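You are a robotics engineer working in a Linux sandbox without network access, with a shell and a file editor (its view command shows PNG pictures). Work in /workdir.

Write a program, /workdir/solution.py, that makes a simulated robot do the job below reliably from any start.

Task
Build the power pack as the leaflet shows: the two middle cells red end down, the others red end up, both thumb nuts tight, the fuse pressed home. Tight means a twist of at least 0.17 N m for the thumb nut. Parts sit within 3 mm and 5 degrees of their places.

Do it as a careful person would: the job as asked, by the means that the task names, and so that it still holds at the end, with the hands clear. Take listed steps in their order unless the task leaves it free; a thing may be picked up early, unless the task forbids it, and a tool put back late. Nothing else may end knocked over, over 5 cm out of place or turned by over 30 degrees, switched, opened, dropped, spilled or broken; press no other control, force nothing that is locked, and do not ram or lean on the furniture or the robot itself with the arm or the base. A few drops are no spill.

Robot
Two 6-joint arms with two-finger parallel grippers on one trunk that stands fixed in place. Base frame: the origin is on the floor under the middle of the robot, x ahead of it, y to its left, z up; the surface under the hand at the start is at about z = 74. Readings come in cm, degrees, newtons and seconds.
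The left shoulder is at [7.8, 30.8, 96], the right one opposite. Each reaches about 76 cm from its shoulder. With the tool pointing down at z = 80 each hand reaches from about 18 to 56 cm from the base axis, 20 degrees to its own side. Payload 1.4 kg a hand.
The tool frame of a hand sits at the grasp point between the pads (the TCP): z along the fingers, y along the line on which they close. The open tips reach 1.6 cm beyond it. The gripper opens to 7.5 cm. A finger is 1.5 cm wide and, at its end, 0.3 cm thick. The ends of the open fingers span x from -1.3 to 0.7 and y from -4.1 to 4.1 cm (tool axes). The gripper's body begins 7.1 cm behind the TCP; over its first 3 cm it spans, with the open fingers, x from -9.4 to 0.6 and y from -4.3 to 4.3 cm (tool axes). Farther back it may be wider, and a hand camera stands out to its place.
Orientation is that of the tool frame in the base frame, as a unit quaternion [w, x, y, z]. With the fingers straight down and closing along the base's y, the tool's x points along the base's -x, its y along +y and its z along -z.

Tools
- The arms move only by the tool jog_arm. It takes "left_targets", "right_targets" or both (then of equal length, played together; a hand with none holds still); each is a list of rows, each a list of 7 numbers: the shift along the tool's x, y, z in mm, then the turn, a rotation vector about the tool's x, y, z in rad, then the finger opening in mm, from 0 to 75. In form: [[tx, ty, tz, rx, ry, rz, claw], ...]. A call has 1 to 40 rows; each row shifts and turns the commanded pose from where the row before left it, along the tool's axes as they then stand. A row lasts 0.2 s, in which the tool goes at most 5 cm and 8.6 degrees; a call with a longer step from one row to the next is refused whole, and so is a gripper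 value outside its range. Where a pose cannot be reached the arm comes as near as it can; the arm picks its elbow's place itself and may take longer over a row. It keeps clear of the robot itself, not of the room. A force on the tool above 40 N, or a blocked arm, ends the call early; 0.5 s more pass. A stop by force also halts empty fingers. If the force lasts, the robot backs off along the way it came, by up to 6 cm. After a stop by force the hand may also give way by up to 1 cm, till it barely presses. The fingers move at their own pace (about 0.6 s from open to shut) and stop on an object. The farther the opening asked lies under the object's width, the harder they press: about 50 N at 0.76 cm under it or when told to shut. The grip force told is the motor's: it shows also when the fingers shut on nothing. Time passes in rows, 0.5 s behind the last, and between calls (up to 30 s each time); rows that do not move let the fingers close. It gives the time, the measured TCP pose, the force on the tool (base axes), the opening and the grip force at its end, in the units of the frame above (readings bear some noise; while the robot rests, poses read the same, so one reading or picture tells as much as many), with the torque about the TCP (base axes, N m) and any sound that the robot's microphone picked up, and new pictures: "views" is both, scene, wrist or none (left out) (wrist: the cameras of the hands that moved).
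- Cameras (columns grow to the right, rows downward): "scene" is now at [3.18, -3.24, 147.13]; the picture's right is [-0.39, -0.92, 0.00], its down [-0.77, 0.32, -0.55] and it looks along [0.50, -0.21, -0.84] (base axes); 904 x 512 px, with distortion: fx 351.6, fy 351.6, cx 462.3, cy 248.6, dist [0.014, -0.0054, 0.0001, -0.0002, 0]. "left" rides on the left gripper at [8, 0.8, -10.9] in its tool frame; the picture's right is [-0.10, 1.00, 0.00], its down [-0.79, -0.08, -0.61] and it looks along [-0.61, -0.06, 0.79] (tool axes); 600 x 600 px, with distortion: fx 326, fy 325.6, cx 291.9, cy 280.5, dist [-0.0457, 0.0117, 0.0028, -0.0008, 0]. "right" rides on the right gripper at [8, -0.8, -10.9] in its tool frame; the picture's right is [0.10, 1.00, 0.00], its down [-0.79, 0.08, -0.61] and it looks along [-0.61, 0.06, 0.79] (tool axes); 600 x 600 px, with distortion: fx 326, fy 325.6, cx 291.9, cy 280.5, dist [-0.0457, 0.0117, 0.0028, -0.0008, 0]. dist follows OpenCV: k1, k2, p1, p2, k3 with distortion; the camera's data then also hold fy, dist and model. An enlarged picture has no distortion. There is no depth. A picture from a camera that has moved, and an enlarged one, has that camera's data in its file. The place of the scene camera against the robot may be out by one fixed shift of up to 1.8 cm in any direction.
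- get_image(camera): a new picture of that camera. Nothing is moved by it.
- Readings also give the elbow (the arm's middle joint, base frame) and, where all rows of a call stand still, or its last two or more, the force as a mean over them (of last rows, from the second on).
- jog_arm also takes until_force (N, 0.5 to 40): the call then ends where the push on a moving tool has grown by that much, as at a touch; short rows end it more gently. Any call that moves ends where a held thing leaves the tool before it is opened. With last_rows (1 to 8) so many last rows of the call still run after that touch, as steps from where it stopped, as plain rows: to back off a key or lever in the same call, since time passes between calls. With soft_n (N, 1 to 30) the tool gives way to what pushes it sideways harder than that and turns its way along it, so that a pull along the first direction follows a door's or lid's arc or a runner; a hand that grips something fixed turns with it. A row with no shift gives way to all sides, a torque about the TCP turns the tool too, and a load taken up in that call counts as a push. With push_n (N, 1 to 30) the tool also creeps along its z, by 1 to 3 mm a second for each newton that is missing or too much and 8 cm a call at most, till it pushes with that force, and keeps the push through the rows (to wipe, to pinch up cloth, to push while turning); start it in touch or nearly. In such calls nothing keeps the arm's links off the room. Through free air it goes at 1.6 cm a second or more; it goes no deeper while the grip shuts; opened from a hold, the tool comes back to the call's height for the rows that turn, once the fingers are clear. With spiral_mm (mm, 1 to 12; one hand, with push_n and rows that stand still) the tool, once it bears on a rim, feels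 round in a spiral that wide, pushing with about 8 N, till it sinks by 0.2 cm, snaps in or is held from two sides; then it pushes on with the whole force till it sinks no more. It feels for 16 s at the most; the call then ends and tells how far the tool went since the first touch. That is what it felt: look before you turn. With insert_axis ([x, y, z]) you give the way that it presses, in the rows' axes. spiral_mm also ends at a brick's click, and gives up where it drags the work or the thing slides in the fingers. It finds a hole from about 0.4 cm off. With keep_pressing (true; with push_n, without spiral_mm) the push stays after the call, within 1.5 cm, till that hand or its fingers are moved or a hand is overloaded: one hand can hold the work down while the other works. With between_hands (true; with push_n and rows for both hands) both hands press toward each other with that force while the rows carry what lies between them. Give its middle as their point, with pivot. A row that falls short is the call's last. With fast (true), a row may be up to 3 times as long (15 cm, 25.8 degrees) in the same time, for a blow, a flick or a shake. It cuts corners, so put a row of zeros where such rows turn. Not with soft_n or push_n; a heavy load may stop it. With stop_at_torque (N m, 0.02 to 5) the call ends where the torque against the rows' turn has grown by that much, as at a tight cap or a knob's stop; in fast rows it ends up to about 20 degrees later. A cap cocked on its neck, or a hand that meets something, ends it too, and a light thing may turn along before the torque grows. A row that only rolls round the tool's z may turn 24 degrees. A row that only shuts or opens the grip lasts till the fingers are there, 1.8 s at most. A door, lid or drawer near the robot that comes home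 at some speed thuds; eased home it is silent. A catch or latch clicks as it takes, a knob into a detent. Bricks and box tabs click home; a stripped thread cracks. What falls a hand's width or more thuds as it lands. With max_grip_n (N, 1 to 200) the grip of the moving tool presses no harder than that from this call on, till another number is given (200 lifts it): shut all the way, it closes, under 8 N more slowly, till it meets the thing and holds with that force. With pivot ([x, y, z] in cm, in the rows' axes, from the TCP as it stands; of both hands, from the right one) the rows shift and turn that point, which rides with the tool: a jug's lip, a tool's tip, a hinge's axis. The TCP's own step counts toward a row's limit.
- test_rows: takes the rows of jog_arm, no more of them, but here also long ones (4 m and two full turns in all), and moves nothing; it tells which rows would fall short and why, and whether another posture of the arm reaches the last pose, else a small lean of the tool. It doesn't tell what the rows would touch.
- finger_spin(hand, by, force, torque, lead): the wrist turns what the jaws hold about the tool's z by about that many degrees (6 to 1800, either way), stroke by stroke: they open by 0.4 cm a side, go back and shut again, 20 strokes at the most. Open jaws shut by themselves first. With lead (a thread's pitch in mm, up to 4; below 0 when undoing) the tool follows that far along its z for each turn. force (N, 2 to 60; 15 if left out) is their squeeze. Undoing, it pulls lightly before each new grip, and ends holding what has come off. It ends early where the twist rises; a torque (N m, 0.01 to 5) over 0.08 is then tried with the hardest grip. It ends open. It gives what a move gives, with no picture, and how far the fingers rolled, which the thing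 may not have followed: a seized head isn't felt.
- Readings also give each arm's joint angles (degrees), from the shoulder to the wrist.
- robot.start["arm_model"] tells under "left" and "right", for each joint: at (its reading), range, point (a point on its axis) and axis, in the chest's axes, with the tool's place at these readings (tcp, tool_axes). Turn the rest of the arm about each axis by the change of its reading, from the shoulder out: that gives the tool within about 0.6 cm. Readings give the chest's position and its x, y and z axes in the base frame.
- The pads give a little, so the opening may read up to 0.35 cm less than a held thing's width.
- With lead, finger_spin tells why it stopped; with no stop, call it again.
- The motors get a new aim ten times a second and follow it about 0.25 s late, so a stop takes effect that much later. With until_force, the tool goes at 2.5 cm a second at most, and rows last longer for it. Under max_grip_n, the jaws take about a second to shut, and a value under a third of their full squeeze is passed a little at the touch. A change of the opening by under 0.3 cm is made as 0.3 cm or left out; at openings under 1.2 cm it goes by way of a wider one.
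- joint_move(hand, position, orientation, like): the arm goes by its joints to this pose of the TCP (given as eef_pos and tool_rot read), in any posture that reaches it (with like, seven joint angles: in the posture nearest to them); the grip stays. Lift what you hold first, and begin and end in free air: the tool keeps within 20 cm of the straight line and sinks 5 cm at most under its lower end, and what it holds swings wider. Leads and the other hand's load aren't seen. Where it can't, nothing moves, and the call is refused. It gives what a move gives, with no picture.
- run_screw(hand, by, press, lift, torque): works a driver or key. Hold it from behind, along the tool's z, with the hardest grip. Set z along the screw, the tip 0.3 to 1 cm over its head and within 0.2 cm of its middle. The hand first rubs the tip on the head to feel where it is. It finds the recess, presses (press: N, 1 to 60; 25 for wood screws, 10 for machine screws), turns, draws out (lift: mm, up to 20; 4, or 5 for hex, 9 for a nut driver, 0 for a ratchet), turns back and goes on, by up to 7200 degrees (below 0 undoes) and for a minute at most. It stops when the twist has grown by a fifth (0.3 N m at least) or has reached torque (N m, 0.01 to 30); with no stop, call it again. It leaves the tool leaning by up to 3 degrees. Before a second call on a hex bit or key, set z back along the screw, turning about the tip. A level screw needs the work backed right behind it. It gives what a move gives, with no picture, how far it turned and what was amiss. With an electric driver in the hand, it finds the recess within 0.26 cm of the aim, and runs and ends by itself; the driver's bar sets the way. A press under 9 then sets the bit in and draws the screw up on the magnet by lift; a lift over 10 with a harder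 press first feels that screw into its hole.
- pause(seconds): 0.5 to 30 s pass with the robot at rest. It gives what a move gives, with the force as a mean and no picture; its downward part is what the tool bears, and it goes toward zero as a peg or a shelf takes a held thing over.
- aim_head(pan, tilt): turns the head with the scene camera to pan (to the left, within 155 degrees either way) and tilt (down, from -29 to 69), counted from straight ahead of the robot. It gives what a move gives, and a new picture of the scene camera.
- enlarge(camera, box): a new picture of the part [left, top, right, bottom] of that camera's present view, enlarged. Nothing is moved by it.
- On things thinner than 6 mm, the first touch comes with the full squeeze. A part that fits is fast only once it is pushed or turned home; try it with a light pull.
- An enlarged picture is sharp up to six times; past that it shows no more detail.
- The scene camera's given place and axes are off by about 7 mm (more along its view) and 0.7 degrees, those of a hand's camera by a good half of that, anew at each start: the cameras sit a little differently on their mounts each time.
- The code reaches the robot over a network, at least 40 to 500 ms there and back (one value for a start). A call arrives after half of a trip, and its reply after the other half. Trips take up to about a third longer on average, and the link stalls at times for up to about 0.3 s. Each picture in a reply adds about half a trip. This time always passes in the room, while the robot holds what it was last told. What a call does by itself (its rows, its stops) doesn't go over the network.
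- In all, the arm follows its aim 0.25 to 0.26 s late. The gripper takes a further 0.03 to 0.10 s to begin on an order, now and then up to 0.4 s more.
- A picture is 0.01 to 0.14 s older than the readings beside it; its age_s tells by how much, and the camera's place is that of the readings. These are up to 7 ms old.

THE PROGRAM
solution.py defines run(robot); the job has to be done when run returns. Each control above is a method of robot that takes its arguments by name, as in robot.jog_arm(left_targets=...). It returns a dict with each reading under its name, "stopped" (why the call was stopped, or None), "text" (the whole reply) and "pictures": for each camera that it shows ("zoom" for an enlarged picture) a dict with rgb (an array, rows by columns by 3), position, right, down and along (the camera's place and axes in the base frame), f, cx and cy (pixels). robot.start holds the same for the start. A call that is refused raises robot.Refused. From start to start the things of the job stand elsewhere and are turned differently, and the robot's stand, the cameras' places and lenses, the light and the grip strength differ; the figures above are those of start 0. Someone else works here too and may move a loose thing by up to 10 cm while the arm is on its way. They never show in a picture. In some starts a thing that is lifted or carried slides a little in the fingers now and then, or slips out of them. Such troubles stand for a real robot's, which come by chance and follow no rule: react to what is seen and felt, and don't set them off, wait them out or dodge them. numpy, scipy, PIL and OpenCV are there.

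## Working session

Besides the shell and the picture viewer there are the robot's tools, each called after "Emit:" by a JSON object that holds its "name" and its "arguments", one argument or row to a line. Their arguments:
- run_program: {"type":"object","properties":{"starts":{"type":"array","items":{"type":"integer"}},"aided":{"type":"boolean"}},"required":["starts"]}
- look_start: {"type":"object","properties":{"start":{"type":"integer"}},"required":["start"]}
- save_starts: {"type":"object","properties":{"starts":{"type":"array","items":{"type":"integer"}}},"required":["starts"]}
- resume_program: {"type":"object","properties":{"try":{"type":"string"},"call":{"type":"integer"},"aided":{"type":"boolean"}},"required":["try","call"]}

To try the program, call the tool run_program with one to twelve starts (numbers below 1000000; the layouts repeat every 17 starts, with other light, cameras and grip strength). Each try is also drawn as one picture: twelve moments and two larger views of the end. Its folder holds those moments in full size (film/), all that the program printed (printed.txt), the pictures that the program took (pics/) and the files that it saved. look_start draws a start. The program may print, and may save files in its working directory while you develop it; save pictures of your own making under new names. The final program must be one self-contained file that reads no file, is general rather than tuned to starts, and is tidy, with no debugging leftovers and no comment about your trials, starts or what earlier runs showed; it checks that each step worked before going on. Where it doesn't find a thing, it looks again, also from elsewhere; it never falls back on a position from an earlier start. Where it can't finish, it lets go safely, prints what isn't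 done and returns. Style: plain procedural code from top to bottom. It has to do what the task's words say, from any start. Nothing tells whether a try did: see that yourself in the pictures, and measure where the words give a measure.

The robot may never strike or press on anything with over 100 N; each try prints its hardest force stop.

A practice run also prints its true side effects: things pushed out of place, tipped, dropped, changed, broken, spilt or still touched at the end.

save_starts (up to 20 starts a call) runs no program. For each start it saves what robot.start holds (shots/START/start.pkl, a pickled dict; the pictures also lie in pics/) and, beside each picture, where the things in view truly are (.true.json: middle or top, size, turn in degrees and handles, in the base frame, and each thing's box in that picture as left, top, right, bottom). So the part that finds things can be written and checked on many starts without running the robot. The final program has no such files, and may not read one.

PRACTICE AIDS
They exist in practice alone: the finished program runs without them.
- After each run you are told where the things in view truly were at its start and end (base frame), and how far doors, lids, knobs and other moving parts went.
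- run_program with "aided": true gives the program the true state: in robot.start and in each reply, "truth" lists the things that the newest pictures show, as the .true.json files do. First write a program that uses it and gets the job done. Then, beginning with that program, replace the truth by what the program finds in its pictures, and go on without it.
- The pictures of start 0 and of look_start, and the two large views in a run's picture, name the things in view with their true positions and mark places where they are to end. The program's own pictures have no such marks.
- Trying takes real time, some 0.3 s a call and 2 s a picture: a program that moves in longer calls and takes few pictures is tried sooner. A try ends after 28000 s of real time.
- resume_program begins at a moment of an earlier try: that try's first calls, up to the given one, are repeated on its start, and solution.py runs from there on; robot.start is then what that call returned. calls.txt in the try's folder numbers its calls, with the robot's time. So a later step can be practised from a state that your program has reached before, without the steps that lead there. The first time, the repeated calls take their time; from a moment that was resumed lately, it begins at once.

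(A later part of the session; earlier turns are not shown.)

```bash
cd /workdir/dev; cat src/f_calib.py src/g_scene.py
```

```text
# ----------------------------------------------------------------------------- looking with the hands

SIGHT = unit(np.array([-0.42, 0.0, 0.91]))


def corners_of(shape, T):
    return np.concatenate([move_points(T @ s["frame"], s["corners"]) for s in shape])


def grid(reach, step, heights=(0.0,)):
    ticks = np.arange(-round(reach / step), round(reach / step) + 1) * step
    return np.array([(x, y, z) for x in ticks for y in ticks for z in heights if np.hypot(x, y) <= reach + step / 2])


def hand_picture(arm, u, v, half):
    """A square from a hand's camera, enlarged, with the camera's calibrated pose and the fingers that are in the way."""
    size = min(arm["lens"]["rgb"].shape[:2])
    half = int(np.clip(half, size / 8, size / 2))
    u, v = np.clip((u, v), half, size - half).astype(int).tolist()
    reply = arm["robot"].enlarge(camera=arm["hand"], box=[u - half, v - half, u + half, v + half])
    picture = prepare(reply["pictures"]["zoom"])
    own = placed(hand_outline(round(arm["width"], 1)), inv(arm["mount"]))
    return dict(picture, frame=tool(arm) @ arm["mount"], own=own, covered=coverage(picture, own))


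@functools.lru_cache(200)
def hand_outline(opening):
    return fingers(opening + 0.1, 0.1) + PALM


def look(arm, points, margin=1.5):
    """A picture from a hand's camera that takes in these places."""
    lens = arm["lens"]
    seen = move_points(inv(tool(arm) @ arm["mount"]), points)
    uv = np.clip(project(lens, seen), 0, lens["rgb"].shape[0])
    half = np.ptp(uv, axis=0).max() / 2 + margin * lens["f"] / max(seen[:, 2].mean(), 5)
    return hand_picture(arm, *(uv.min(0) + uv.max(0)) / 2, half)


def coverage(picture, solids):
    """Marks the pixels that these solids, given in the camera's frame, cover."""
    mask = np.zeros(picture["image"].shape[:2], np.float32)
    for s in solids:
        corners = move_points(s["frame"], s["corners"])
        corners = corners[corners[:, 2] > 0.5]
        if len(corners) > 2:
            cv2.fillConvexPoly(mask, cv2.convexHull(project(picture, corners).clip(-4000, 4000).astype(np.int32)), 1)
    return mask


def sighting_poses(hand, target, count):
    """Joint angles, as unlike each other as may be, from which a hand's camera sees a target from the robot's side."""
    options = []
    bearing = np.degrees(np.arctan2(target[1] - 30 * SIDE[hand], target[0] - 6))
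    for turn, lean, sway, height in itertools.product(range(-90, 91, 15), (-10, 5, 20, 35), (-15, 0, 15), (17, 21)):
        R = rz(bearing + turn) @ rx(sway) @ pointing(0, lean)
        sight, camera = R @ SIGHT, R @ (8, 0, -10.9)
        distance = (TABLE + height + camera[2] - target[2]) / max(-sight[2], 0.01)
        T = pose(R, target - distance * sight - camera)
        front = move_points(T, hand_body(7.5)["points"])[:, 0].max()
        if distance < 40 and room(hand, T) > 6 and T[0, 3] > 20 and front < target[0] + 5 and T[1, 3] * SIDE[hand] > -18:
            options.append(inverse(hand, T))
    if len(options) < count:
        raise Trouble("the base cannot be seen from near enough")
    options = np.array(options)
    chosen = [options[np.argmin(np.linalg.norm(options - options.mean(0), axis=1))]]
    while len(chosen) < count:
        apart = np.linalg.norm((options[:, None] - np.array(chosen)) * (1, 1, 1, 1, 1, 0.7), axis=2)
        chosen.append(options[apart.min(1).argmax()])
    return sorted(chosen, key=lambda q: q[5] * SIDE[hand])


def find_fingers(arm, pictures):
    """Sets the camera's place on the hand from the fingers' outline in pictures with different backgrounds."""
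    picture = dict(pictures[0], image=np.percentile([p["image"] for p in pictures], 75, axis=0).astype(np.float32))
    del picture["covered"]
    shape, expected = fingertips(), inv(arm["mount"])
    T = search(picture, shape, [expected], grid(1.0, 0.1, (-1, -0.5, 0, 0.5, 1)), slack=0.12, keep=1)[0][1]
    T, score, _ = refine(picture, shape, T, expected, (0.5, 0.5, 0.5, 0.02, 0.02, 0.02), reach=0.3)
    arm["fingers"] = (T, np.array([0.06, 0.04, 0.1])) if score > 0.6 else (expected, np.full(3, 0.35))


def solve_offsets(arms, sightings, base):
    """Fits the joints' offsets, the cameras' mounts and the base's place to all sightings of the base."""

    def unpack(x):
        fits = {arm["hand"]: (v[:6], inv(nudge(arm["fingers"][0], np.r_[v[6:9], np.radians(v[9:])])))
                for arm, v in zip(arms, x[4:].reshape(-1, 12))}
        return fits, pose(p=x[:3]) @ base @ pose(rz(x[3]))

    def misses(x):
        fits, place = unpack(x)
        out = [x[:4] / (0.7, 0.7, 0.03, 0.4)]
        out += [v / np.r_[[2.5] * 6, arm["fingers"][1], [0.3] * 3] for arm, v in zip(arms, x[4:].reshape(-1, 12))]
        for hand, read, seen in sightings:
            d = difference(forward(hand, read + fits[hand][0]) @ fits[hand][1] @ seen, place)
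            out.append(np.r_[d[:3] / (0.06, 0.06, 0.08), np.degrees(d[3:]) / 0.25])
        return np.concatenate(out)

    result = least_squares(misses, np.zeros(4 + 12 * len(arms)), loss="soft_l1", f_scale=2)
    fits, place = unpack(result.x)
    for arm in arms:
        offset, arm["mount"] = fits[arm["hand"]]
        arm["q"] = arm["q"] - arm["offset"] + offset
        arm["offset"][:] = offset
    return place, float(np.sqrt(np.mean(result.fun[-6 * len(sightings):] ** 2)))


def park_pose(hand):
    return inverse(hand, pose(pointing(0), (22, 45 * SIDE[hand], 100)))


def calibrate(arms, base):
    """Looks at the base from several postures of each arm to learn where the hands and cameras truly are."""
    sightings, expected = [], base
    for arm in arms:
        arm["fingers"] = (inv(arm["mount"]), np.full(3, 0.35))
    for arm in arms:
        lens, pictures, before = arm["lens"], [], len(sightings)
        for q in sighting_poses(arm["hand"], base[:3, 3] + 2 * UP, 5):
            drive(arm, paced(arm, between(arm["q"], q), 20))
            picture = hand_picture(arm, lens["cx"], lens["cy"] - 0.2 * lens["f"], 0.58 * lens["f"])
            pictures.append(picture)
            view = inv(picture["frame"])
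            starts = [view @ expected @ pose(rz(turn)) for turn in (-6, 0, 6)]
            fits = []
            for _, T in search(picture, BASE, starts, grid(5, 0.3, (-2, 0, 2)), slack=0.3, keep=2):
                for reach in (1.0, 0.3):
                    T, score, _ = refine(picture, BASE, T, T, (2, 2, 2, 4, 4, 4), picture["own"], reach)
                fits.append((score, T))
            score, T = max(fits, key=lambda fit: fit[0])
            if score > 0.6:
                sightings.append((arm["hand"], arm["q"] - arm["offset"], T))
                expected, _ = solve_offsets(arms, sightings, base)
        if len(sightings) < before + 3:
            raise Trouble("the %s hand's camera does not see the base" % arm["hand"])
        find_fingers(arm, pictures)
        drive(arm, paced(arm, between(arm["q"], park_pose(arm["hand"])), 20))
    return solve_offsets(arms, sightings, base)


# ----------------------------------------------------------------------------- the view from the head

BENCH = np.array([(x, y, TABLE) for x in (16, 45, 74) for y in (-58, 36)] + [(72, 0, TABLE + 30)])


def overview(robot):
    """One sharp picture of the bench, pieced together from enlargements of the head's view."""
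    wide = robot.aim_head(pan=-8, tilt=52)["pictures"]["scene"]
    height, width = wide["rgb"].shape[:2]
    uv = project(wide, move_points(inv(camera_frame(wide)), BENCH))
    low, high = np.maximum(uv.min(0), 0), np.minimum(uv.max(0), (width, height))
    zoom, tile = 3, (high - low) / 2
    f, centre = zoom * wide["f"], zoom * (np.array([wide["cx"], wide["cy"]]) - low)
    size = tuple((zoom * (high - low)).astype(int).tolist())
    total, weight = np.zeros(size[::-1] + (3,), np.float32), np.full(size[::-1] + (1,), 1e-6, np.float32)
    for corner in itertools.product((0, 1), repeat=2):
        box = np.r_[low + tile * corner - 6, low + tile * corner + tile + 6].clip(0, (width, height) * 2)
        piece = robot.enlarge(camera="scene", box=box.astype(int).tolist())["pictures"]["zoom"]
        k = f / piece["f"]
        M = np.array([(k, 0, centre[0] - k * piece["cx"]), (0, k, centre[1] - k * piece["cy"])])
        layers = cv2.warpAffine(np.dstack([piece["rgb"], np.ones(piece["rgb"].shape[:2])]).astype(np.float32), M, size)
        total, weight = total + layers[..., :3], weight + layers[..., 3:]
    return dict(wide, rgb=total / weight, f=f, cx=centre[0], cy=centre[1])


# ----------------------------------------------------------------------------- finding things
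# A thing is a dict with its kind and its pose. For each kind: its shape, the turn about z after which it is the
# same again, and the ways it may lie on the table, each with the solid whose colour gives it away.

def lying(solid, R=None, height=0.0):
    return dict(solid=solid, pose=pose(R, (0, 0, height)))


KINDS = {
    "base": dict(shape=BASE, period=360, ways=[lying(BASE[2])]),
    "leaflet": dict(shape=LEAFLET, period=360, ways=[]),
    "rest": dict(shape=REST, period=360, ways=[lying(REST[0])]),
    "holder": dict(shape=HOLDER, period=180, ways=[lying(HOLDER[1])]),
    "frame": dict(shape=FRAME, period=180, ways=[lying(FRAME[1])]),
    "board": dict(shape=BOARD, period=360, ways=[lying(BOARD[0], rx(roll), 0.5) for roll in (0, -30, 30)]),
    "wide cap": dict(shape=WIDE, period=180, ways=[lying(WIDE[0])]),
    "narrow cap": dict(shape=NARROW, period=180, ways=[lying(NARROW[0])]),
    "fuse": dict(shape=FUSE, period=180, ways=[lying(FUSE[0], rx(90), 0.45)]),
    "cell": dict(shape=CELL, period=0, ways=[lying(CELL[1], height=0.2)]),
    "nut": dict(shape=NUT, period=0, ways=[lying(NUT[0])]),
}
COUNTS = {"board": 1, "rest": 1, "wide cap": 1, "narrow cap": 1, "cell": 6, "holder": 1, "frame": 1, "fuse": 1, "nut": 2}
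SUPPORT = {"cell": "holder", "holder": "cell", "board": "rest", "rest": "board"}
MAP_CORNER, MAP_SIZE, MAP_SCALE = np.array([14.0, -64.0]), (272, 432), 4


def shape_of(thing):
    return KINDS[thing["kind"]]["shape"]


def middle_of(thing):
    corners = corners_of(shape_of(thing), thing["pose"])
    return (corners.min(0) + corners.max(0)) / 2


def plan_view(picture, height):
    """The picture as a map of the level plane at this height over the table."""
    x, y = np.meshgrid(*(np.arange(n) / MAP_SCALE + c for n, c in zip(MAP_SIZE, MAP_CORNER)))
    uv = project(picture, move_points(inv(picture["frame"]), np.dstack([x, y, np.full(x.shape, TABLE + height)])))
    return sample(picture["image"], uv) * in_picture(picture, uv)[..., None]


def footprint(corners, mask=None):
    """Marks on a map the ground below these corners."""
    mask = np.zeros(MAP_SIZE[::-1], np.uint8) if mask is None else mask
    outline = cv2.convexHull(((corners[:, :2] - MAP_CORNER) * MAP_SCALE).round().astype(np.int32))
    return cv2.fillConvexPoly(mask, outline, 1)


def lightness(view):
    light = view.mean(2)
    return light / (np.median(light[light > 0]) if light.any() else 1.0)


def bare_ground(picture):
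    """A map of where the picture shows an even grey, as of the bare table."""
    view = plan_view(picture, 0)
    light = cv2.GaussianBlur(lightness(view), (0, 0), 0.8)
    slope = np.hypot(*np.gradient(np.log(light + 0.1)))
    return ((likeness(view)[..., COLOURS.index("grey")] > 0.9) & (light > 0.6) & (slope < 0.035)).astype(np.uint8)


def largest_patch(mask):
    _, labels, stats, _ = cv2.connectedComponentsWithStats(cv2.morphologyEx(mask, cv2.MORPH_OPEN, np.ones((7, 7))))
    return (labels == 1 + stats[1:, cv2.CC_STAT_AREA].argmax()).astype(np.uint8)


def table_top(picture):
    """A map of the ground behind the table's front edge."""
    patch = largest_patch(bare_ground(picture))
    return np.maximum.accumulate(np.broadcast_to(patch.max(0), patch.shape), axis=1)


def image_on_table(picture, thing):
    """The places on the table that lie behind a thing's corners, as the camera sees them."""
    eye = picture["frame"][:3, 3]
    rays = corners_of([s for s in shape_of(thing) if s["colour"] != "none"], thing["pose"]) - eye
    return eye + rays * (TABLE - eye[2]) / rays[:, 2:]


def colour_peaks(picture, way, ground, count):
    """The poses on this ground at which a patch of colour best fills the outline of a way's solid."""
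    solid = way["solid"]
    corners, colour = move_points(way["pose"], solid["corners"]), solid["colour"]
    centre = corners.mean(0)
    view = plan_view(picture, (centre[2] + corners[:, 2].max()) / 2)
    amount, light = likeness(view)[..., COLOURS.index(colour)] * ground, lightness(view)
    known = np.ones_like(light)
    if colour == "black":
        amount *= np.clip((0.6 - light) / 0.1, 0, 1) * (light > 0)
    if colour == "white":
        known = (amount * (light > 0.45)).astype(np.float32)
        amount = np.log(light + 0.01) / 0.3

    def mean_under(kernel):
        share = cv2.filter2D(known, -1, kernel / kernel.sum())
        return cv2.filter2D((amount * known).astype(np.float32), -1, kernel / kernel.sum()) / np.maximum(share, 0.01), share

    half, yaws, answers = int((solid["radius"] + 1.2) * MAP_SCALE), range(0, 180, 10), []
    for yaw in yaws:
        outline = (((corners - centre) @ rz(yaw).T)[:, :2] * MAP_SCALE + half).round().astype(np.int32)
        inside = cv2.fillConvexPoly(np.zeros((2 * half + 1,) * 2, np.float32), cv2.convexHull(outline), 1)
        around = cv2.dilate(inside, np.ones((9, 9)))
        for x, y, r in solid["holes"] if colour == "white" else ():
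            cv2.circle(inside, (rz(yaw)[:2, :2] @ (x, y) * MAP_SCALE + half).round().astype(int).tolist(), int(r * MAP_SCALE), 0, -1)
        (within, seen), (beyond, seen_around) = mean_under(inside), mean_under(around - inside)
        answers.append((within - beyond) * seen * seen_around)
    best, turn = np.max(answers, 0), np.argmax(answers, 0)
    rows, columns = np.nonzero((best == cv2.dilate(best, np.ones((7, 7)))) & (best > 0.12) & (ground > 0))
    return [(np.r_[MAP_CORNER + np.array([columns[k], rows[k]]) / MAP_SCALE, TABLE], yaws[turn[rows[k], columns[k]]],
             pose(p=-centre * (1, 1, 0)) @ way["pose"]) for k in np.argsort(-best[rows, columns])[:count]]


def in_sight(picture, T, radius, things):
    """The solids, in the camera's frame, that are seen in about the same direction as a ball at T."""
    view = inv(picture["frame"])
    centre = (view @ T)[:3, 3]
    solids = []
    for s in [s for thing in things for s in placed(shape_of(thing), view @ thing["pose"])]:
        middle = move_points(s["frame"], s["middle"])
        apart = np.linalg.norm(unit(middle) - unit(centre))
        if apart < s["radius"] / np.linalg.norm(middle) + radius / np.linalg.norm(centre):
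            solids.append(s)
    return solids + placed(ROBOT_PLATE, view) + picture.get("own", [])


def fit(picture, shape, T, about, spread, others, reaches=(0.6, 0.25)):
    """Refines a pose in the robot's frame, which may be off by spread along and about the axes of the frame about."""
    local, expected = inv(about) @ T, inv(picture["frame"]) @ about
    A = expected
    for reach in reaches:
        A, score, count = refine(picture, placed(shape, local), A, expected, spread, others, reach)
    return rigid(picture["frame"] @ A @ local), score * min(1.0, count / 25)


def track(picture, shape, T, turns, reach, things, spread, axes=np.eye(3), slack=0.25):
    """Finds a shape near pose T, shifted within the xy plane of the axes and turned about their z.

    Gives its pose and its score."""
    view, corners = inv(picture["frame"]), corners_of(shape, np.eye(4))
    middle = (corners.min(0) + corners.max(0)) / 2
    about = pose(axes, move_points(T, middle))
    others = in_sight(picture, about, np.linalg.norm(corners - middle, axis=1).max() + reach, things)
    starts = [view @ about @ pose(rz(turn)) @ inv(about) @ T for turn in turns]
    best = (T, 0.0)
    for _, A in search(picture, shape, starts, grid(reach, slack) @ (view[:3, :3] @ axes).T, others, slack, 4):
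        A = picture["frame"] @ A
        found = fit(picture, shape, A, pose(axes, move_points(A, middle)), spread, others, (2.5 * slack, 0.25))
        best = max(best, found, key=lambda f: f[1])
        if best[1] > 0.85:
            break
    return best


def leeway(kind):
    """How far the height and tilt of a part on the table may differ from what is expected."""
    return {"board": (1, 1, 0.6, 8, 8, 8), "cell": (1, 1, 0.2, 0.7, 0.7, 1)}.get(kind, (1, 1, 0.1, 0.7, 0.7, 8))


def spot(picture, kind, things, table, count=1, spread=None, least=0.58):
    """Looks on the table for up to count more things of a kind, apart from those known. Gives their poses."""
    taken = np.zeros(MAP_SIZE[::-1], np.uint8)
    for thing in things:
        if thing["kind"] != SUPPORT.get(kind) and thing["pose"][2, 3] < TABLE + 4:
            footprint(corners_of(shape_of(thing), thing["pose"]), taken)
    found = []
    for way in KINDS[kind]["ways"]:
        turns = [turn + more for turn in (0, 90, 180, 270) for more in (-14, -7, 0, 7, 14)]
        if way["pose"][2, 2] ** 2 > 0.99:
            turns = [turn for turn in turns if turn < KINDS[kind]["period"] - 20] or [0]
        for place, yaw, T in colour_peaks(picture, way, table * (1 - taken), count + 5):
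            if sum(score > 0.8 for _, score in found) >= count:
                break
            reach, slack = (4.5, 0.4) if way["solid"]["radius"] > 5 else (1.2, 0.25)
            found.append(track(picture, KINDS[kind]["shape"], pose(rz(yaw), place) @ T, turns, reach, things,
                               spread or leeway(kind), slack=slack))
            found.sort(key=lambda f: -f[1])
            places = [middle_of(dict(kind=kind, pose=T)) for T, _ in found]
            found = [f for k, f in enumerate(found) if all(np.linalg.norm(places[k] - p) > 1.6 for p in places[:k])]
    return [T for T, score in found[:count] if score > least]


def level(T):
    """A pose that stands flat on the table below T."""
    return pose(rz(np.degrees(np.arctan2(T[1, 0], T[0, 0]))), (T[0, 3], T[1, 3], TABLE))


def chart_bench(bench, picture):
    """Finds the leaflet, the table top and all things on it, and notes where the table is bare."""
    things, table = bench["things"], table_top(picture)
    T, score = track(picture, LEAFLET, pose(p=things[0]["pose"][:3, 3] + (12, 0, 0)), range(-12, 13, 4), 22, things,
                     (2, 2, 0.1, 0.5, 0.5, 4), slack=0.7)
    if score > 0.5:
        things.append(dict(kind="leaflet", pose=T))
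        table *= 1 - cv2.dilate(footprint(image_on_table(picture, things[-1])), np.ones((3, 3)))
    bench["table"] = table
    find_missing(bench, picture, COUNTS)
    bare = bare_ground(picture)
    for thing in things:
        shade = np.r_[image_on_table(picture, thing), corners_of(shape_of(thing), thing["pose"])]
        bare |= cv2.dilate(footprint(shade), np.ones((17, 17))) * (thing["kind"] != "leaflet")
    bench["bare"] = largest_patch(cv2.medianBlur(bare, 7) * table)


def find_missing(bench, picture, kinds):
    """Looks in a picture for the things of these kinds that are not known yet."""
    for kind in kinds:
        missing = COUNTS[kind] - sum(thing["kind"] == kind for thing in bench["things"])
        if missing:
            found = spot(picture, kind, bench["things"], bench["table"], missing)
            bench["things"] += [dict(kind=kind, pose=T) for T in found]
```

```bash
cd /workdir/dev; cat src/h_plan.py src/i_hand.py
```

```text
# ----------------------------------------------------------------------------- grips

def grips(R, floor, width, leans, flips=(0,), final=False):
    """Ways to hold a part. R has z toward the hand and y along the closing; the fingertips end at the point floor.

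    Each grip gives the tool's pose in the part's frame."""
    ways = []
    for flip, lean in itertools.product(flips, leans):
        hand = pointing(flip, lean)
        lowest = min((hand @ (x, 0, TIP))[2] for x in FINGER[0][1:3])
        tool_pose = pose(R, floor) @ pose(hand, (-(hand @ (0, 0, TIP - 0.3))[0], 0, -lowest))
        ways.append(dict(tool=tool_pose, up=R[:, 2], width=width, lean=lean, final=final and -15 < lean < 35,
                         cost=(abs(lean - 4) / 25) ** 2))
    return ways


LEANS = (0, 10, 20, 30, 40, -10, -20, -30)
UPRIGHT, ACROSS = np.eye(3), rz(90)
GRIPS = {
    "base": [g for x, y in POSTS for g in grips(UPRIGHT, (x, y, 3.3), 1.12, (10, 20, 30, 42), range(30, 390, 60))],
    "cell": grips(UPRIGHT, (0, 0, 4.7), 1.84, LEANS, final=True) + grips(rx(180), (0, 0, 1.8), 1.84, LEANS, final=True)
            + [g for z in (1.4, 5.1) for g in grips(ry(90), (-0.8, 0, z), 1.84, (0, 20, 40, -20), (0, 180))],
    "frame": grips(UPRIGHT, (0, 0, 0), 5.94, LEANS, final=True),
    "wide cap": grips(UPRIGHT, (0, 0, 0.15), 5.9, LEANS, final=True) + grips(ACROSS, (0, 0, 0.15), 5.2, LEANS),
    "narrow cap": grips(UPRIGHT, (0, 0, 0.15), 5.9, LEANS, final=True) + grips(ACROSS, (0, 0, 0.15), 2.5, LEANS),
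    "board": grips(UPRIGHT, (0, 0, 1.85), 1.17, LEANS, (0, 180), True)
             + grips(ACROSS, (0, 0, 1.8), 3.38, LEANS, (0, 180), True),
    "nut": grips(UPRIGHT, (0, 0, 0.25), 2.38, (0,), final=True) + grips(UPRIGHT, (0, 0, 0.2), 2.38, LEANS[1:]),
    "fuse": grips(rx(-90) @ ACROSS, (0, -0.45, 2.0), 2.88, LEANS, (0, 180))
            + grips(UPRIGHT, (0, 0, 2.0), 0.9, (0, 10, 20), final=True),
}
for ways in GRIPS.values():
    for number, way in enumerate(ways):
        way["name"] = number
PLAY = 1.4


def likenesses(kind, T, step=15):
    """The poses at which a part is the same as at T."""
    return [T @ pose(rz(turn)) for turn in range(0, 360, KINDS[kind]["period"] or step)]


# ----------------------------------------------------------------------------- planning

ROBOT_BODY = moved(body_of(ROBOT_PLATE), np.eye(4))


@functools.lru_cache(None)
def kind_body(kind):
    return body_of([s for s in KINDS[kind]["shape"] if np.ptp(s["corners"][:, 2]) > 0.05])


def other_arm(bench, arm):
    return bench["arms"][arm is bench["arms"][0]]


def without(things, skip):
    return [thing for thing in things if not any(thing is other for other in skip)]


def standing(bench, but=()):
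    """The known things that are in no hand, but these."""
    return without(bench["things"], list(but) + [arm["held"] for arm in bench["arms"]])


def obstacles(bench, but=()):
    return [moved(kind_body(thing["kind"]), thing["pose"]) for thing in standing(bench, but)] + [ROBOT_BODY]


def hand_at(T, opening):
    return moved(hand_body(round(min(opening, 7.5), 1)), T)


def arm_bodies(arm, T):
    """The hand at pose T and what it holds."""
    bodies = [hand_at(T, max(arm["width"], arm["claw"]))]
    return bodies + ([moved(kind_body(arm["held"]["kind"]), T @ arm["hold"])] if arm["held"] else [])


def strain(margin):
    """The cost of coming within so many degrees of a joint's limit."""
    return 4 / (min(margin, 25) + 2)


def stance(hand, kind, T, grip, around, play=PLAY, rise=3.5, near=None):
    """The best pose for a hand on a part at T with a grip, its fingers open by play; or None.

    Gives its cost, the part's pose that fits the grip, and the tool's pose."""
    options = []
    for A in likenesses(kind, T):
        up = A[:3, :3] @ grip["up"]
        if up[2] > 0.75 and room(hand, A @ grip["tool"]) > 2:
            margin = min(room(hand, pose(p=height * up) @ A @ grip["tool"]) for height in (0, rise))
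            change = 0 if near is None else np.linalg.norm(difference(near, A @ grip["tool"])[3:])
            options += [(grip["cost"] + strain(margin) + change, A, up)] if margin > 2 and change < 0.7 else []
    best = None
    for cost, A, up in sorted(options, key=lambda option: option[0]):
        if best and cost >= best["cost"]:
            break
        body = hand_at(A @ grip["tool"], grip["width"] + play)
        space = gap(body, around, 1.2) if body["low"][2] > TABLE - 0.15 else 0
        if space > 0.1 and gap(moved(body, pose(p=rise * up)), around, 1.0) > 0.1:
            cost += 0.25 / space
            if not best or cost < best["cost"]:
                best = dict(cost=cost, hand=hand, grip=grip, part=A, tool=A @ grip["tool"], up=up)
    return best


@functools.lru_cache(None)
def meetings(kind, giver, give, take):
    """The easiest poses at which a part can pass from one hand's grip to the other's. The grips are told by name."""
    give, take, taker = GRIPS[kind][give], GRIPS[kind][take], OTHER[giver]
    holding, options = hand_at(give["tool"], give["width"] + 0.8), []
    turns = [turn for turn in likenesses(kind, np.eye(4), 30)
             if all(gap(hand_at(pose(p=back * turn[:3, :3] @ take["up"]) @ turn @ take["tool"], take["width"] + PLAY),
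                        [holding], 1) > 0.45 for back in (0, 1.5, 3))]
    for x, swing, dip, roll in itertools.product((29, 35), (-30, -10, 10, 30), (-10, 5, 20, 40), range(0, 360, 30)):
        A = pose(rz(swing + 90 * SIDE[taker]) @ ry(90 + dip) @ rz(roll), (x, 0, TABLE + 16))
        margin = room(giver, A)
        for turn in turns if margin > 8 else ():
            T = A @ inv(give["tool"])
            options.append((min(margin, room(taker, T @ turn @ take["tool"])), T, turn))
    return sorted((option for option in options if option[0] > 8), key=lambda option: -option[0])[:12]


def meeting(kind, giver, give, take, around):
    """Where two hands can pass a part from the grip give to the grip take, or None."""
    for _, T, turn in meetings(kind, giver, give["name"], take["name"]):
        for lift in (-3, 0, 3, 6, 9):
            P = pose(p=lift * UP) @ T
            back = pose(p=3 * (P @ turn)[:3, :3] @ take["up"])
            poses = [(giver, P @ give["tool"])] + [(OTHER[giver], A @ P @ turn @ take["tool"]) for A in (np.eye(4), back)]
            margin = min(room(hand, A) for hand, A in poses)
            if margin > 7 and all(body["low"][2] > TABLE + 3 and gap(body, around) > 2.5
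                                  for body in (hand_at(A, 5) for _, A in poses)):
                return dict(part=P, turn=turn, take=take, cost=3 * strain(margin))
    return None


def onward(job, hand, grip):
    """How a part gets to its seat from a grip of a hand: by this hand, or passed to the other. None if neither."""
    key = (hand, grip["name"])
    if key not in job["ways"]:
        way = next((s for s in job["seatings"] if s["hand"] == hand and s["grip"] is grip), None)
        takers = [s for s in job["seatings"] if s["hand"] != hand and s["grip"]["up"] @ grip["up"] < 0.5]
        for seating in takers if not way and job["kind"] in ("cell", "fuse") else ():
            if not way or 3.3 + seating["cost"] < way["cost"]:
                place = meeting(job["kind"], hand, grip, seating["grip"], job["around"])
                if place and (not way or 3 + seating["cost"] + place["cost"] < way["cost"]):
                    way = dict(cost=3 + seating["cost"] + place["cost"], meeting=place)
        job["ways"][key] = way
    return job["ways"][key]


def make_job(bench, kind, goal, rise):
    """What is to be planned for a part that belongs at goal: all ways to hold it there, the best first."""
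    around = obstacles(bench)
    seatings = [stance(hand, kind, goal, grip, around, 0.6, rise) for hand in SIDE for grip in GRIPS[kind] if grip["final"]]
    return dict(kind=kind, around=around, ways={}, seatings=sorted(filter(None, seatings), key=lambda s: s["cost"]))


def best_pick(kind, T, around, job=None):
    """The best way to pick up a part at T, with what follows for the job counted in; or None."""
    picks = filter(None, (stance(hand, kind, T, grip, around) for hand in SIDE for grip in GRIPS[kind]))
    best = None
    for pick in sorted(picks, key=lambda p: p["cost"]):
        if best and pick["cost"] >= best["total"]:
            break
        way = job and onward(job, pick["hand"], pick["grip"])
        pick.update(total=pick["cost"] + (way["cost"] if way else 8 if job else 0), leads_on=bool(way))
        best = min(best or pick, pick, key=lambda p: p["total"])
    return best


def free_ground(bench, but=()):
    """A map of how far each place on the table is from anything else, in cm."""
    taken = 1 - bench["bare"]
    for thing in standing(bench, but):
        footprint(corners_of(shape_of(thing), thing["pose"]), taken)
    taken[:, :int((20 - MAP_CORNER[0]) * MAP_SCALE)] = 1
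    return cv2.distanceTransform(1 - (taken | bench["reserved"]), cv2.DIST_L2, 5) / MAP_SCALE


def on_map(chart, points):
    index = ((np.asarray(points)[..., :2] - MAP_CORNER) * MAP_SCALE).round().astype(int).clip(0, np.subtract(MAP_SIZE, 1))
    return chart[index[..., 1], index[..., 0]]


def resting_place(bench, arm, job=None):
    """Where to put down what a hand holds: near by, with room around it, and so that the job can go on from there."""
    part, grip, here = arm["held"], arm["grip"], tool(arm)[:3, 3]
    kind, around, free = part["kind"], obstacles(bench), free_ground(bench)
    flat = max((way["pose"] @ pose(rz(turn)) for way in KINDS[kind]["ways"] for turn in (0, 180)),
               key=lambda T: (T[:3, :3] @ grip["up"])[2])
    points = move_points(pose(flat[:3, :3]), kind_body(kind)["points"])
    points -= np.r_[(points.min(0) + points.max(0))[:2] / 2, 0]
    offset = points[0] - flat[:3, :3] @ kind_body(kind)["points"][0] + (0, 0, TABLE - points[:, 2].min())
    places = np.array(list(itertools.product(np.arange(24, 60, 1.5), np.arange(-42, 42, 1.5), [0])))
    reaches = np.array([np.hypot(places[:, 0] - 6, places[:, 1] - 30 * side) for side in (-1, 1)])
    costs = (np.hypot(*(places - here)[:, :2].T) / 40 + np.maximum(reaches.min(0) - 40, 0) / 4
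             + np.maximum(reaches.max(0) - 44, 0) / (8 if job else 60) + 4 / np.clip(on_map(free, places), 0.1, 8))
    best, tried = None, []
    for k in np.argsort(costs):
        if len(tried) == 10 or (best and best["leads_on"] and len(tried) > 1):
            break
        yaws = [yaw for yaw in range(0, 360 if KINDS[kind]["period"] or flat[2, 2] ** 2 < 0.5 else 1, 20)
                if on_map(free, points[::5] @ rz(yaw).T + places[k]).min() > 1.8]
        if not yaws or any(np.linalg.norm(places[k] - p) < 5 for p in tried):
            continue
        tried.append(places[k])
        puts = [stance(arm["hand"], kind, pose(rz(yaw), places[k]) @ pose(flat[:3, :3], offset), grip, around)
                for yaw in yaws]
        for put in sorted(filter(None, puts), key=lambda s: s["cost"])[::1 if job else 99]:
            again = best_pick(kind, put["part"], around, job)
            if again:
                put.update(total=costs[k] + put["cost"] + again["total"], leads_on=again["leads_on"] or not job)
                best = min(best or put, put, key=lambda s: s["total"])
    return best


def raised(hand, q, height):
    """Joint angles near q with the tool at no less than this height, drawn in as far as the reach asks."""
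    T = forward(hand, q)
    inward = unit(np.array([6 - T[0, 3], 30 * SIDE[hand] - T[1, 3], 0]))
    for pull in range(0, 16, 2):
        A = pose(p=max(height - T[2, 3], 0) * UP + pull * inward) @ T
        if room(hand, A) > 1:
            return inverse(hand, A)
    return q + (0, -max(height - T[2, 3], 0), 0, 0, 0, 0)


def route(bench, arm, goal):
    """Joint angles along a way to the joint angles goal that keeps the hand and its load off everything."""
    hand, other = arm["hand"], other_arm(bench, arm)
    around = obstacles(bench) + arm_bodies(other, tool(other))

    def clearance(T):
        return min(min(gap(body, around), body["low"][2] - TABLE) for body in arm_bodies(arm, T))

    ends = [(T[:3, 3], clearance(T)) for T in (tool(arm), forward(hand, goal))]
    best = (-np.inf, None)
    for height, home in [(h, ()) for h in (0, 8, 12, 16, 20, 25, 30)] + [(h, (park_pose(hand),)) for h in (0, 16, 24)]:
        corners = np.array([arm["q"], raised(hand, arm["q"], TABLE + height), *home, raised(hand, goal, TABLE + height), goal])
        for _ in range(2):
            cut = np.stack([0.8 * corners[:-1] + 0.2 * corners[1:], 0.2 * corners[:-1] + 0.8 * corners[1:]], 1)
            corners = np.r_[corners[:1], cut.reshape(-1, 6), corners[-1:]]
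        path = [q for a, b in zip(corners, corners[1:]) if abs(a - b).max() > 1e-6 for q in between(a, b)] or [goal]
        spare = 0.0
        for q in path:
            T = forward(hand, q)
            needed = min(2.4, *(room_there - 0.2 + 0.25 * np.linalg.norm(T[:3, 3] - place) for place, room_there in ends))
            spare = min(spare, clearance(T) - needed)
            if spare < best[0]:
                break
        best = max(best, (spare, path), key=lambda option: option[0])
        if spare == 0:
            break
    if best[0] < -1.6:
        raise Trouble("there is no free way for the %s hand" % hand)
    return best[1]


# ----------------------------------------------------------------------------- moving about

def move(arm, path, speed, **options):
    stopped = drive(arm, paced(arm, path, speed), **options)
    if stopped:
        raise Trouble("the %s hand was stopped: %s" % (arm["hand"], stopped))


def glide(arm, T, speed=8.0, **options):
    """Moves the tool along a straight line."""
    path = straight(arm["hand"], tool(arm), T)
    if path is None:
        raise Trouble("a move leaves the %s arm's reach" % arm["hand"])
    move(arm, path, speed, **options)


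def park(bench, arm):
    if abs(arm["q"] - park_pose(arm["hand"])).max() > 4:
        move(arm, route(bench, arm, park_pose(arm["hand"])), 24)


def travel(bench, arm, T, alone=True):
    """Takes a hand to a pose through free air, by itself unless the other hand is to stay."""
    if room(arm["hand"], T) < -1:
        raise Trouble("a place is out of the %s arm's reach" % arm["hand"])
    if alone:
        park(bench, other_arm(bench, arm))
    move(arm, route(bench, arm, inverse(arm["hand"], T)), 24)


def lifted(T, height, up=UP):
    return pose(p=height * up) @ T


# ----------------------------------------------------------------------------- close looks

def company(bench, but=()):
    """All known things but these, with the poses of the held ones brought up to date."""
    for arm in bench["arms"]:
        if arm["held"]:
            arm["held"]["pose"] = tool(arm) @ arm["hold"]
    return without(bench["things"], but)


def forget(bench, thing):
    bench["things"] = without(bench["things"], [thing])


def close_look(bench, arm, things, margin):
    """A picture of these things from a hand, in which the other hand is known to be in the way."""
    company(bench)
    picture = look(arm, np.concatenate([corners_of(shape_of(thing), thing["pose"]) for thing in things]), margin)
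    other = other_arm(bench, arm)
    if np.linalg.norm(tool(other)[:3, 3] - tool(arm)[:3, 3]) < 25:
        picture["own"] += placed(hand_outline(round(other["width"], 1)), inv(picture["frame"]) @ tool(other))
    return picture


def locate(bench, picture, thing, reach):
    """Finds a thing on the table again, within reach of where it was. Tells whether it is there."""
    kind = thing["kind"]
    turns = (0, -7, 7) if KINDS[kind]["period"] or thing["pose"][2, 2] ** 2 < 0.5 else (0,)
    T, score = track(picture, shape_of(thing), thing["pose"], turns, reach, company(bench, [thing]),
                     np.maximum(leeway(kind), (1, 1, 0.3, 1.2, 1.2, 1)), slack=0.2)
    if score > 0.55:
        thing["pose"] = T
    return score > 0.55


def see_hold(bench, arm, picture, margin=0.05):
    """Measures how a part lies between the fingers. A new pose must fit better than the last by margin."""
    part, hand = arm["held"], tool(arm)
    shape, T, rest = shape_of(part), hand @ arm["hold"], company(bench, [part])
    others = in_sight(picture, T, 8, rest)
    best = (T, fit(picture, shape, T, hand, (1e-3,) * 6, others, (0.1,))[1] + margin)
    if best[1] < 1:
        best = max(best, fit(picture, shape, T, hand, (0.2, 0.15, 0.2, 1, 2.5, 1), others, (0.4, 0.2)), key=lambda f: f[1])
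    if best[1] < 0.75:
        slid, score = track(picture, shape, T, (0, -8, 8, -16, 16), 1.5, rest, (0.5, 0.5, 0.15, 1, 1, 6),
                            hand[:3, :3] @ rx(90), 0.15)
        best = max(best, (slid, score - 0.08), key=lambda f: f[1])
    if best[1] < 0.4:
        raise Trouble("the %s is not seen between the fingers" % part["kind"])
    arm["hold"] = inv(hand) @ best[0]


def mounted(bench):
    """The parts that sit on the base."""
    return [thing for thing in bench["things"] if "seat" in thing]


def set_base(bench, T):
    bench["base"]["pose"] = T
    for thing in mounted(bench):
        thing["pose"] = T @ thing["seat"]


def see_pack(bench, picture, reach=0.0):
    """Measures the pose of the base with all that sits on it: afresh within reach, or else with care from the last."""
    T, rest = bench["base"]["pose"], company(bench, [bench["base"]] + mounted(bench))
    shape = BASE + [s for thing in mounted(bench) for s in placed(shape_of(thing), thing["seat"])]
    found, score = fit(picture, shape, T, T @ pose(p=5 * UP), (0.2, 0.2, 0.15, 0.5, 0.5, 0.8) if not reach
                       else (0.6, 0.6, 0.4, 1.5, 1.5, 3), in_sight(picture, T, 11, rest), (max(reach / 4, 0.3), 0.2))
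    if score < 0.7 and reach:
        found, score = max((found, score), track(picture, shape, T, (0, -6, 6), reach, rest, (1, 1, 0.4, 1.5, 1.5, 5)),
                           key=lambda f: f[1])
    if score < 0.5 and reach:
        raise Trouble("the base is not where it was")
    if score >= 0.5:
        set_base(bench, found)


# ----------------------------------------------------------------------------- picking up and putting down

def grasp(arm, part, grip, T, up, rise):
    """Comes onto a part along up, to tool pose T, and shuts the fingers on it."""
    for height in (rise, 2.0):
        above = lifted(T, height, up)
        if np.linalg.norm(np.cross(tool(arm)[:3, 3] - above[:3, 3], up)) > 0.25 or height < rise:
            glide(arm, above)
        glide(arm, T, 6, free=False)
        miss = difference(tool(arm), T)
        if (abs(miss[:3]) < (0.25, 0.35, 0.25)).all():
            break
    if abs(miss[:3]).max() > 0.5:
        raise Trouble("the fingers do not get round the %s" % part["kind"])
    set_fingers(arm, 0)
    if not -0.45 < arm["width"] - grip["width"] < 0.25:
        set_fingers(arm, grip["width"] + PLAY)
        glide(arm, lifted(tool(arm), rise, up))
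        raise Trouble("the fingers did not shut on the %s" % part["kind"])
    offset = difference(tool(arm), T) * (1, 0, 1, 0, 1, 0)
    arm.update(held=part, grip=grip, hold=nudge(np.eye(4), offset) @ inv(grip["tool"]))


def release(arm, up, rise, play=PLAY):
    """Opens the fingers and draws them off along up."""
    arm["held"] = None
    set_fingers(arm, arm["grip"]["width"] + play)
    glide(arm, lifted(tool(arm), rise, up), 7)


def pick_up(bench, part, plan):
    """Picks up a part from the table as planned, after a close look at it and at what is next to it."""
    arm, grip, kind = bench["arms"][plan["hand"] == "left"], plan["grip"], part["kind"]
    arm["claw"] = min(grip["width"] + PLAY, 7.5)
    travel(bench, arm, lifted(plan["tool"], 3.5, plan["up"]))
    near = [thing for thing in standing(bench, [part, bench["base"]] + mounted(bench)) if thing["kind"] != "leaflet"
            and gap(hand_at(plan["tool"], arm["claw"]), [moved(kind_body(thing["kind"]), thing["pose"])]) < 1.5]
    picture = close_look(bench, arm, [part], 3.5)
    if not locate(bench, picture, part, 2.0):
        forget(bench, part)
        raise Trouble("the %s is not where it was" % kind)
    for thing in near:
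        locate(bench, picture, thing, 1.2)
    fresh = stance(arm["hand"], kind, part["pose"], grip, obstacles(bench, [part]), near=plan["tool"])
    if not fresh:
        raise Trouble("there is no room for the fingers round the %s" % kind)
    grasp(arm, part, grip, fresh["tool"], fresh["up"], 3.5)
    glide(arm, lifted(tool(arm), 3.0), 7)
    see_hold(bench, arm, close_look(bench, arm, [part], 1.5), -0.05)
    return arm


def put_down(bench, arm, job=None):
    """Sets what a hand holds on a free spot of the table."""
    part, put = arm["held"], resting_place(bench, arm, job)
    if not put:
        raise Trouble("there is no place to put the %s down" % part["kind"])
    travel(bench, arm, lifted(put["part"], 2.0) @ inv(arm["hold"]))
    see_hold(bench, arm, close_look(bench, arm, [part], 1.5))
    glide(arm, lifted(put["part"], -0.25) @ inv(arm["hold"]), 4, free=False)
    part["pose"] = pose(put["part"][:3, :3], (tool(arm) @ arm["hold"])[:3, 3])
    release(arm, UP, 3.5)


def hand_over(bench, giver, place):
    """Passes a part to the other hand, which takes it from another side."""
    taker, part, take = other_arm(bench, giver), giver["held"], place["take"]
    travel(bench, giver, place["part"] @ inv(giver["hold"]))
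    see_hold(bench, giver, close_look(bench, giver, [part], 1.5))
    taker["claw"] = take["width"] + PLAY
    T = tool(giver) @ giver["hold"] @ place["turn"]
    travel(bench, taker, T @ lifted(take["tool"], 3.5, take["up"]), alone=False)
    picture = close_look(bench, taker, [part], 2.5)
    T, score = track(picture, shape_of(part), T, (0,), 1.5, [], (0.6, 0.6, 0.3, 0.5, 0.5, 0.5), picture["frame"][:3, :3], 0.15)
    if score < 0.5:
        raise Trouble("the %s hand does not see the %s that it is to take" % (taker["hand"], part["kind"]))
    grasp(taker, part, take, T @ take["tool"], T[:3, :3] @ take["up"], 3.5)
    release(giver, (tool(giver) @ giver["hold"])[:3, :3] @ giver["grip"]["up"], 4.0)
    park(bench, giver)
    return taker
```

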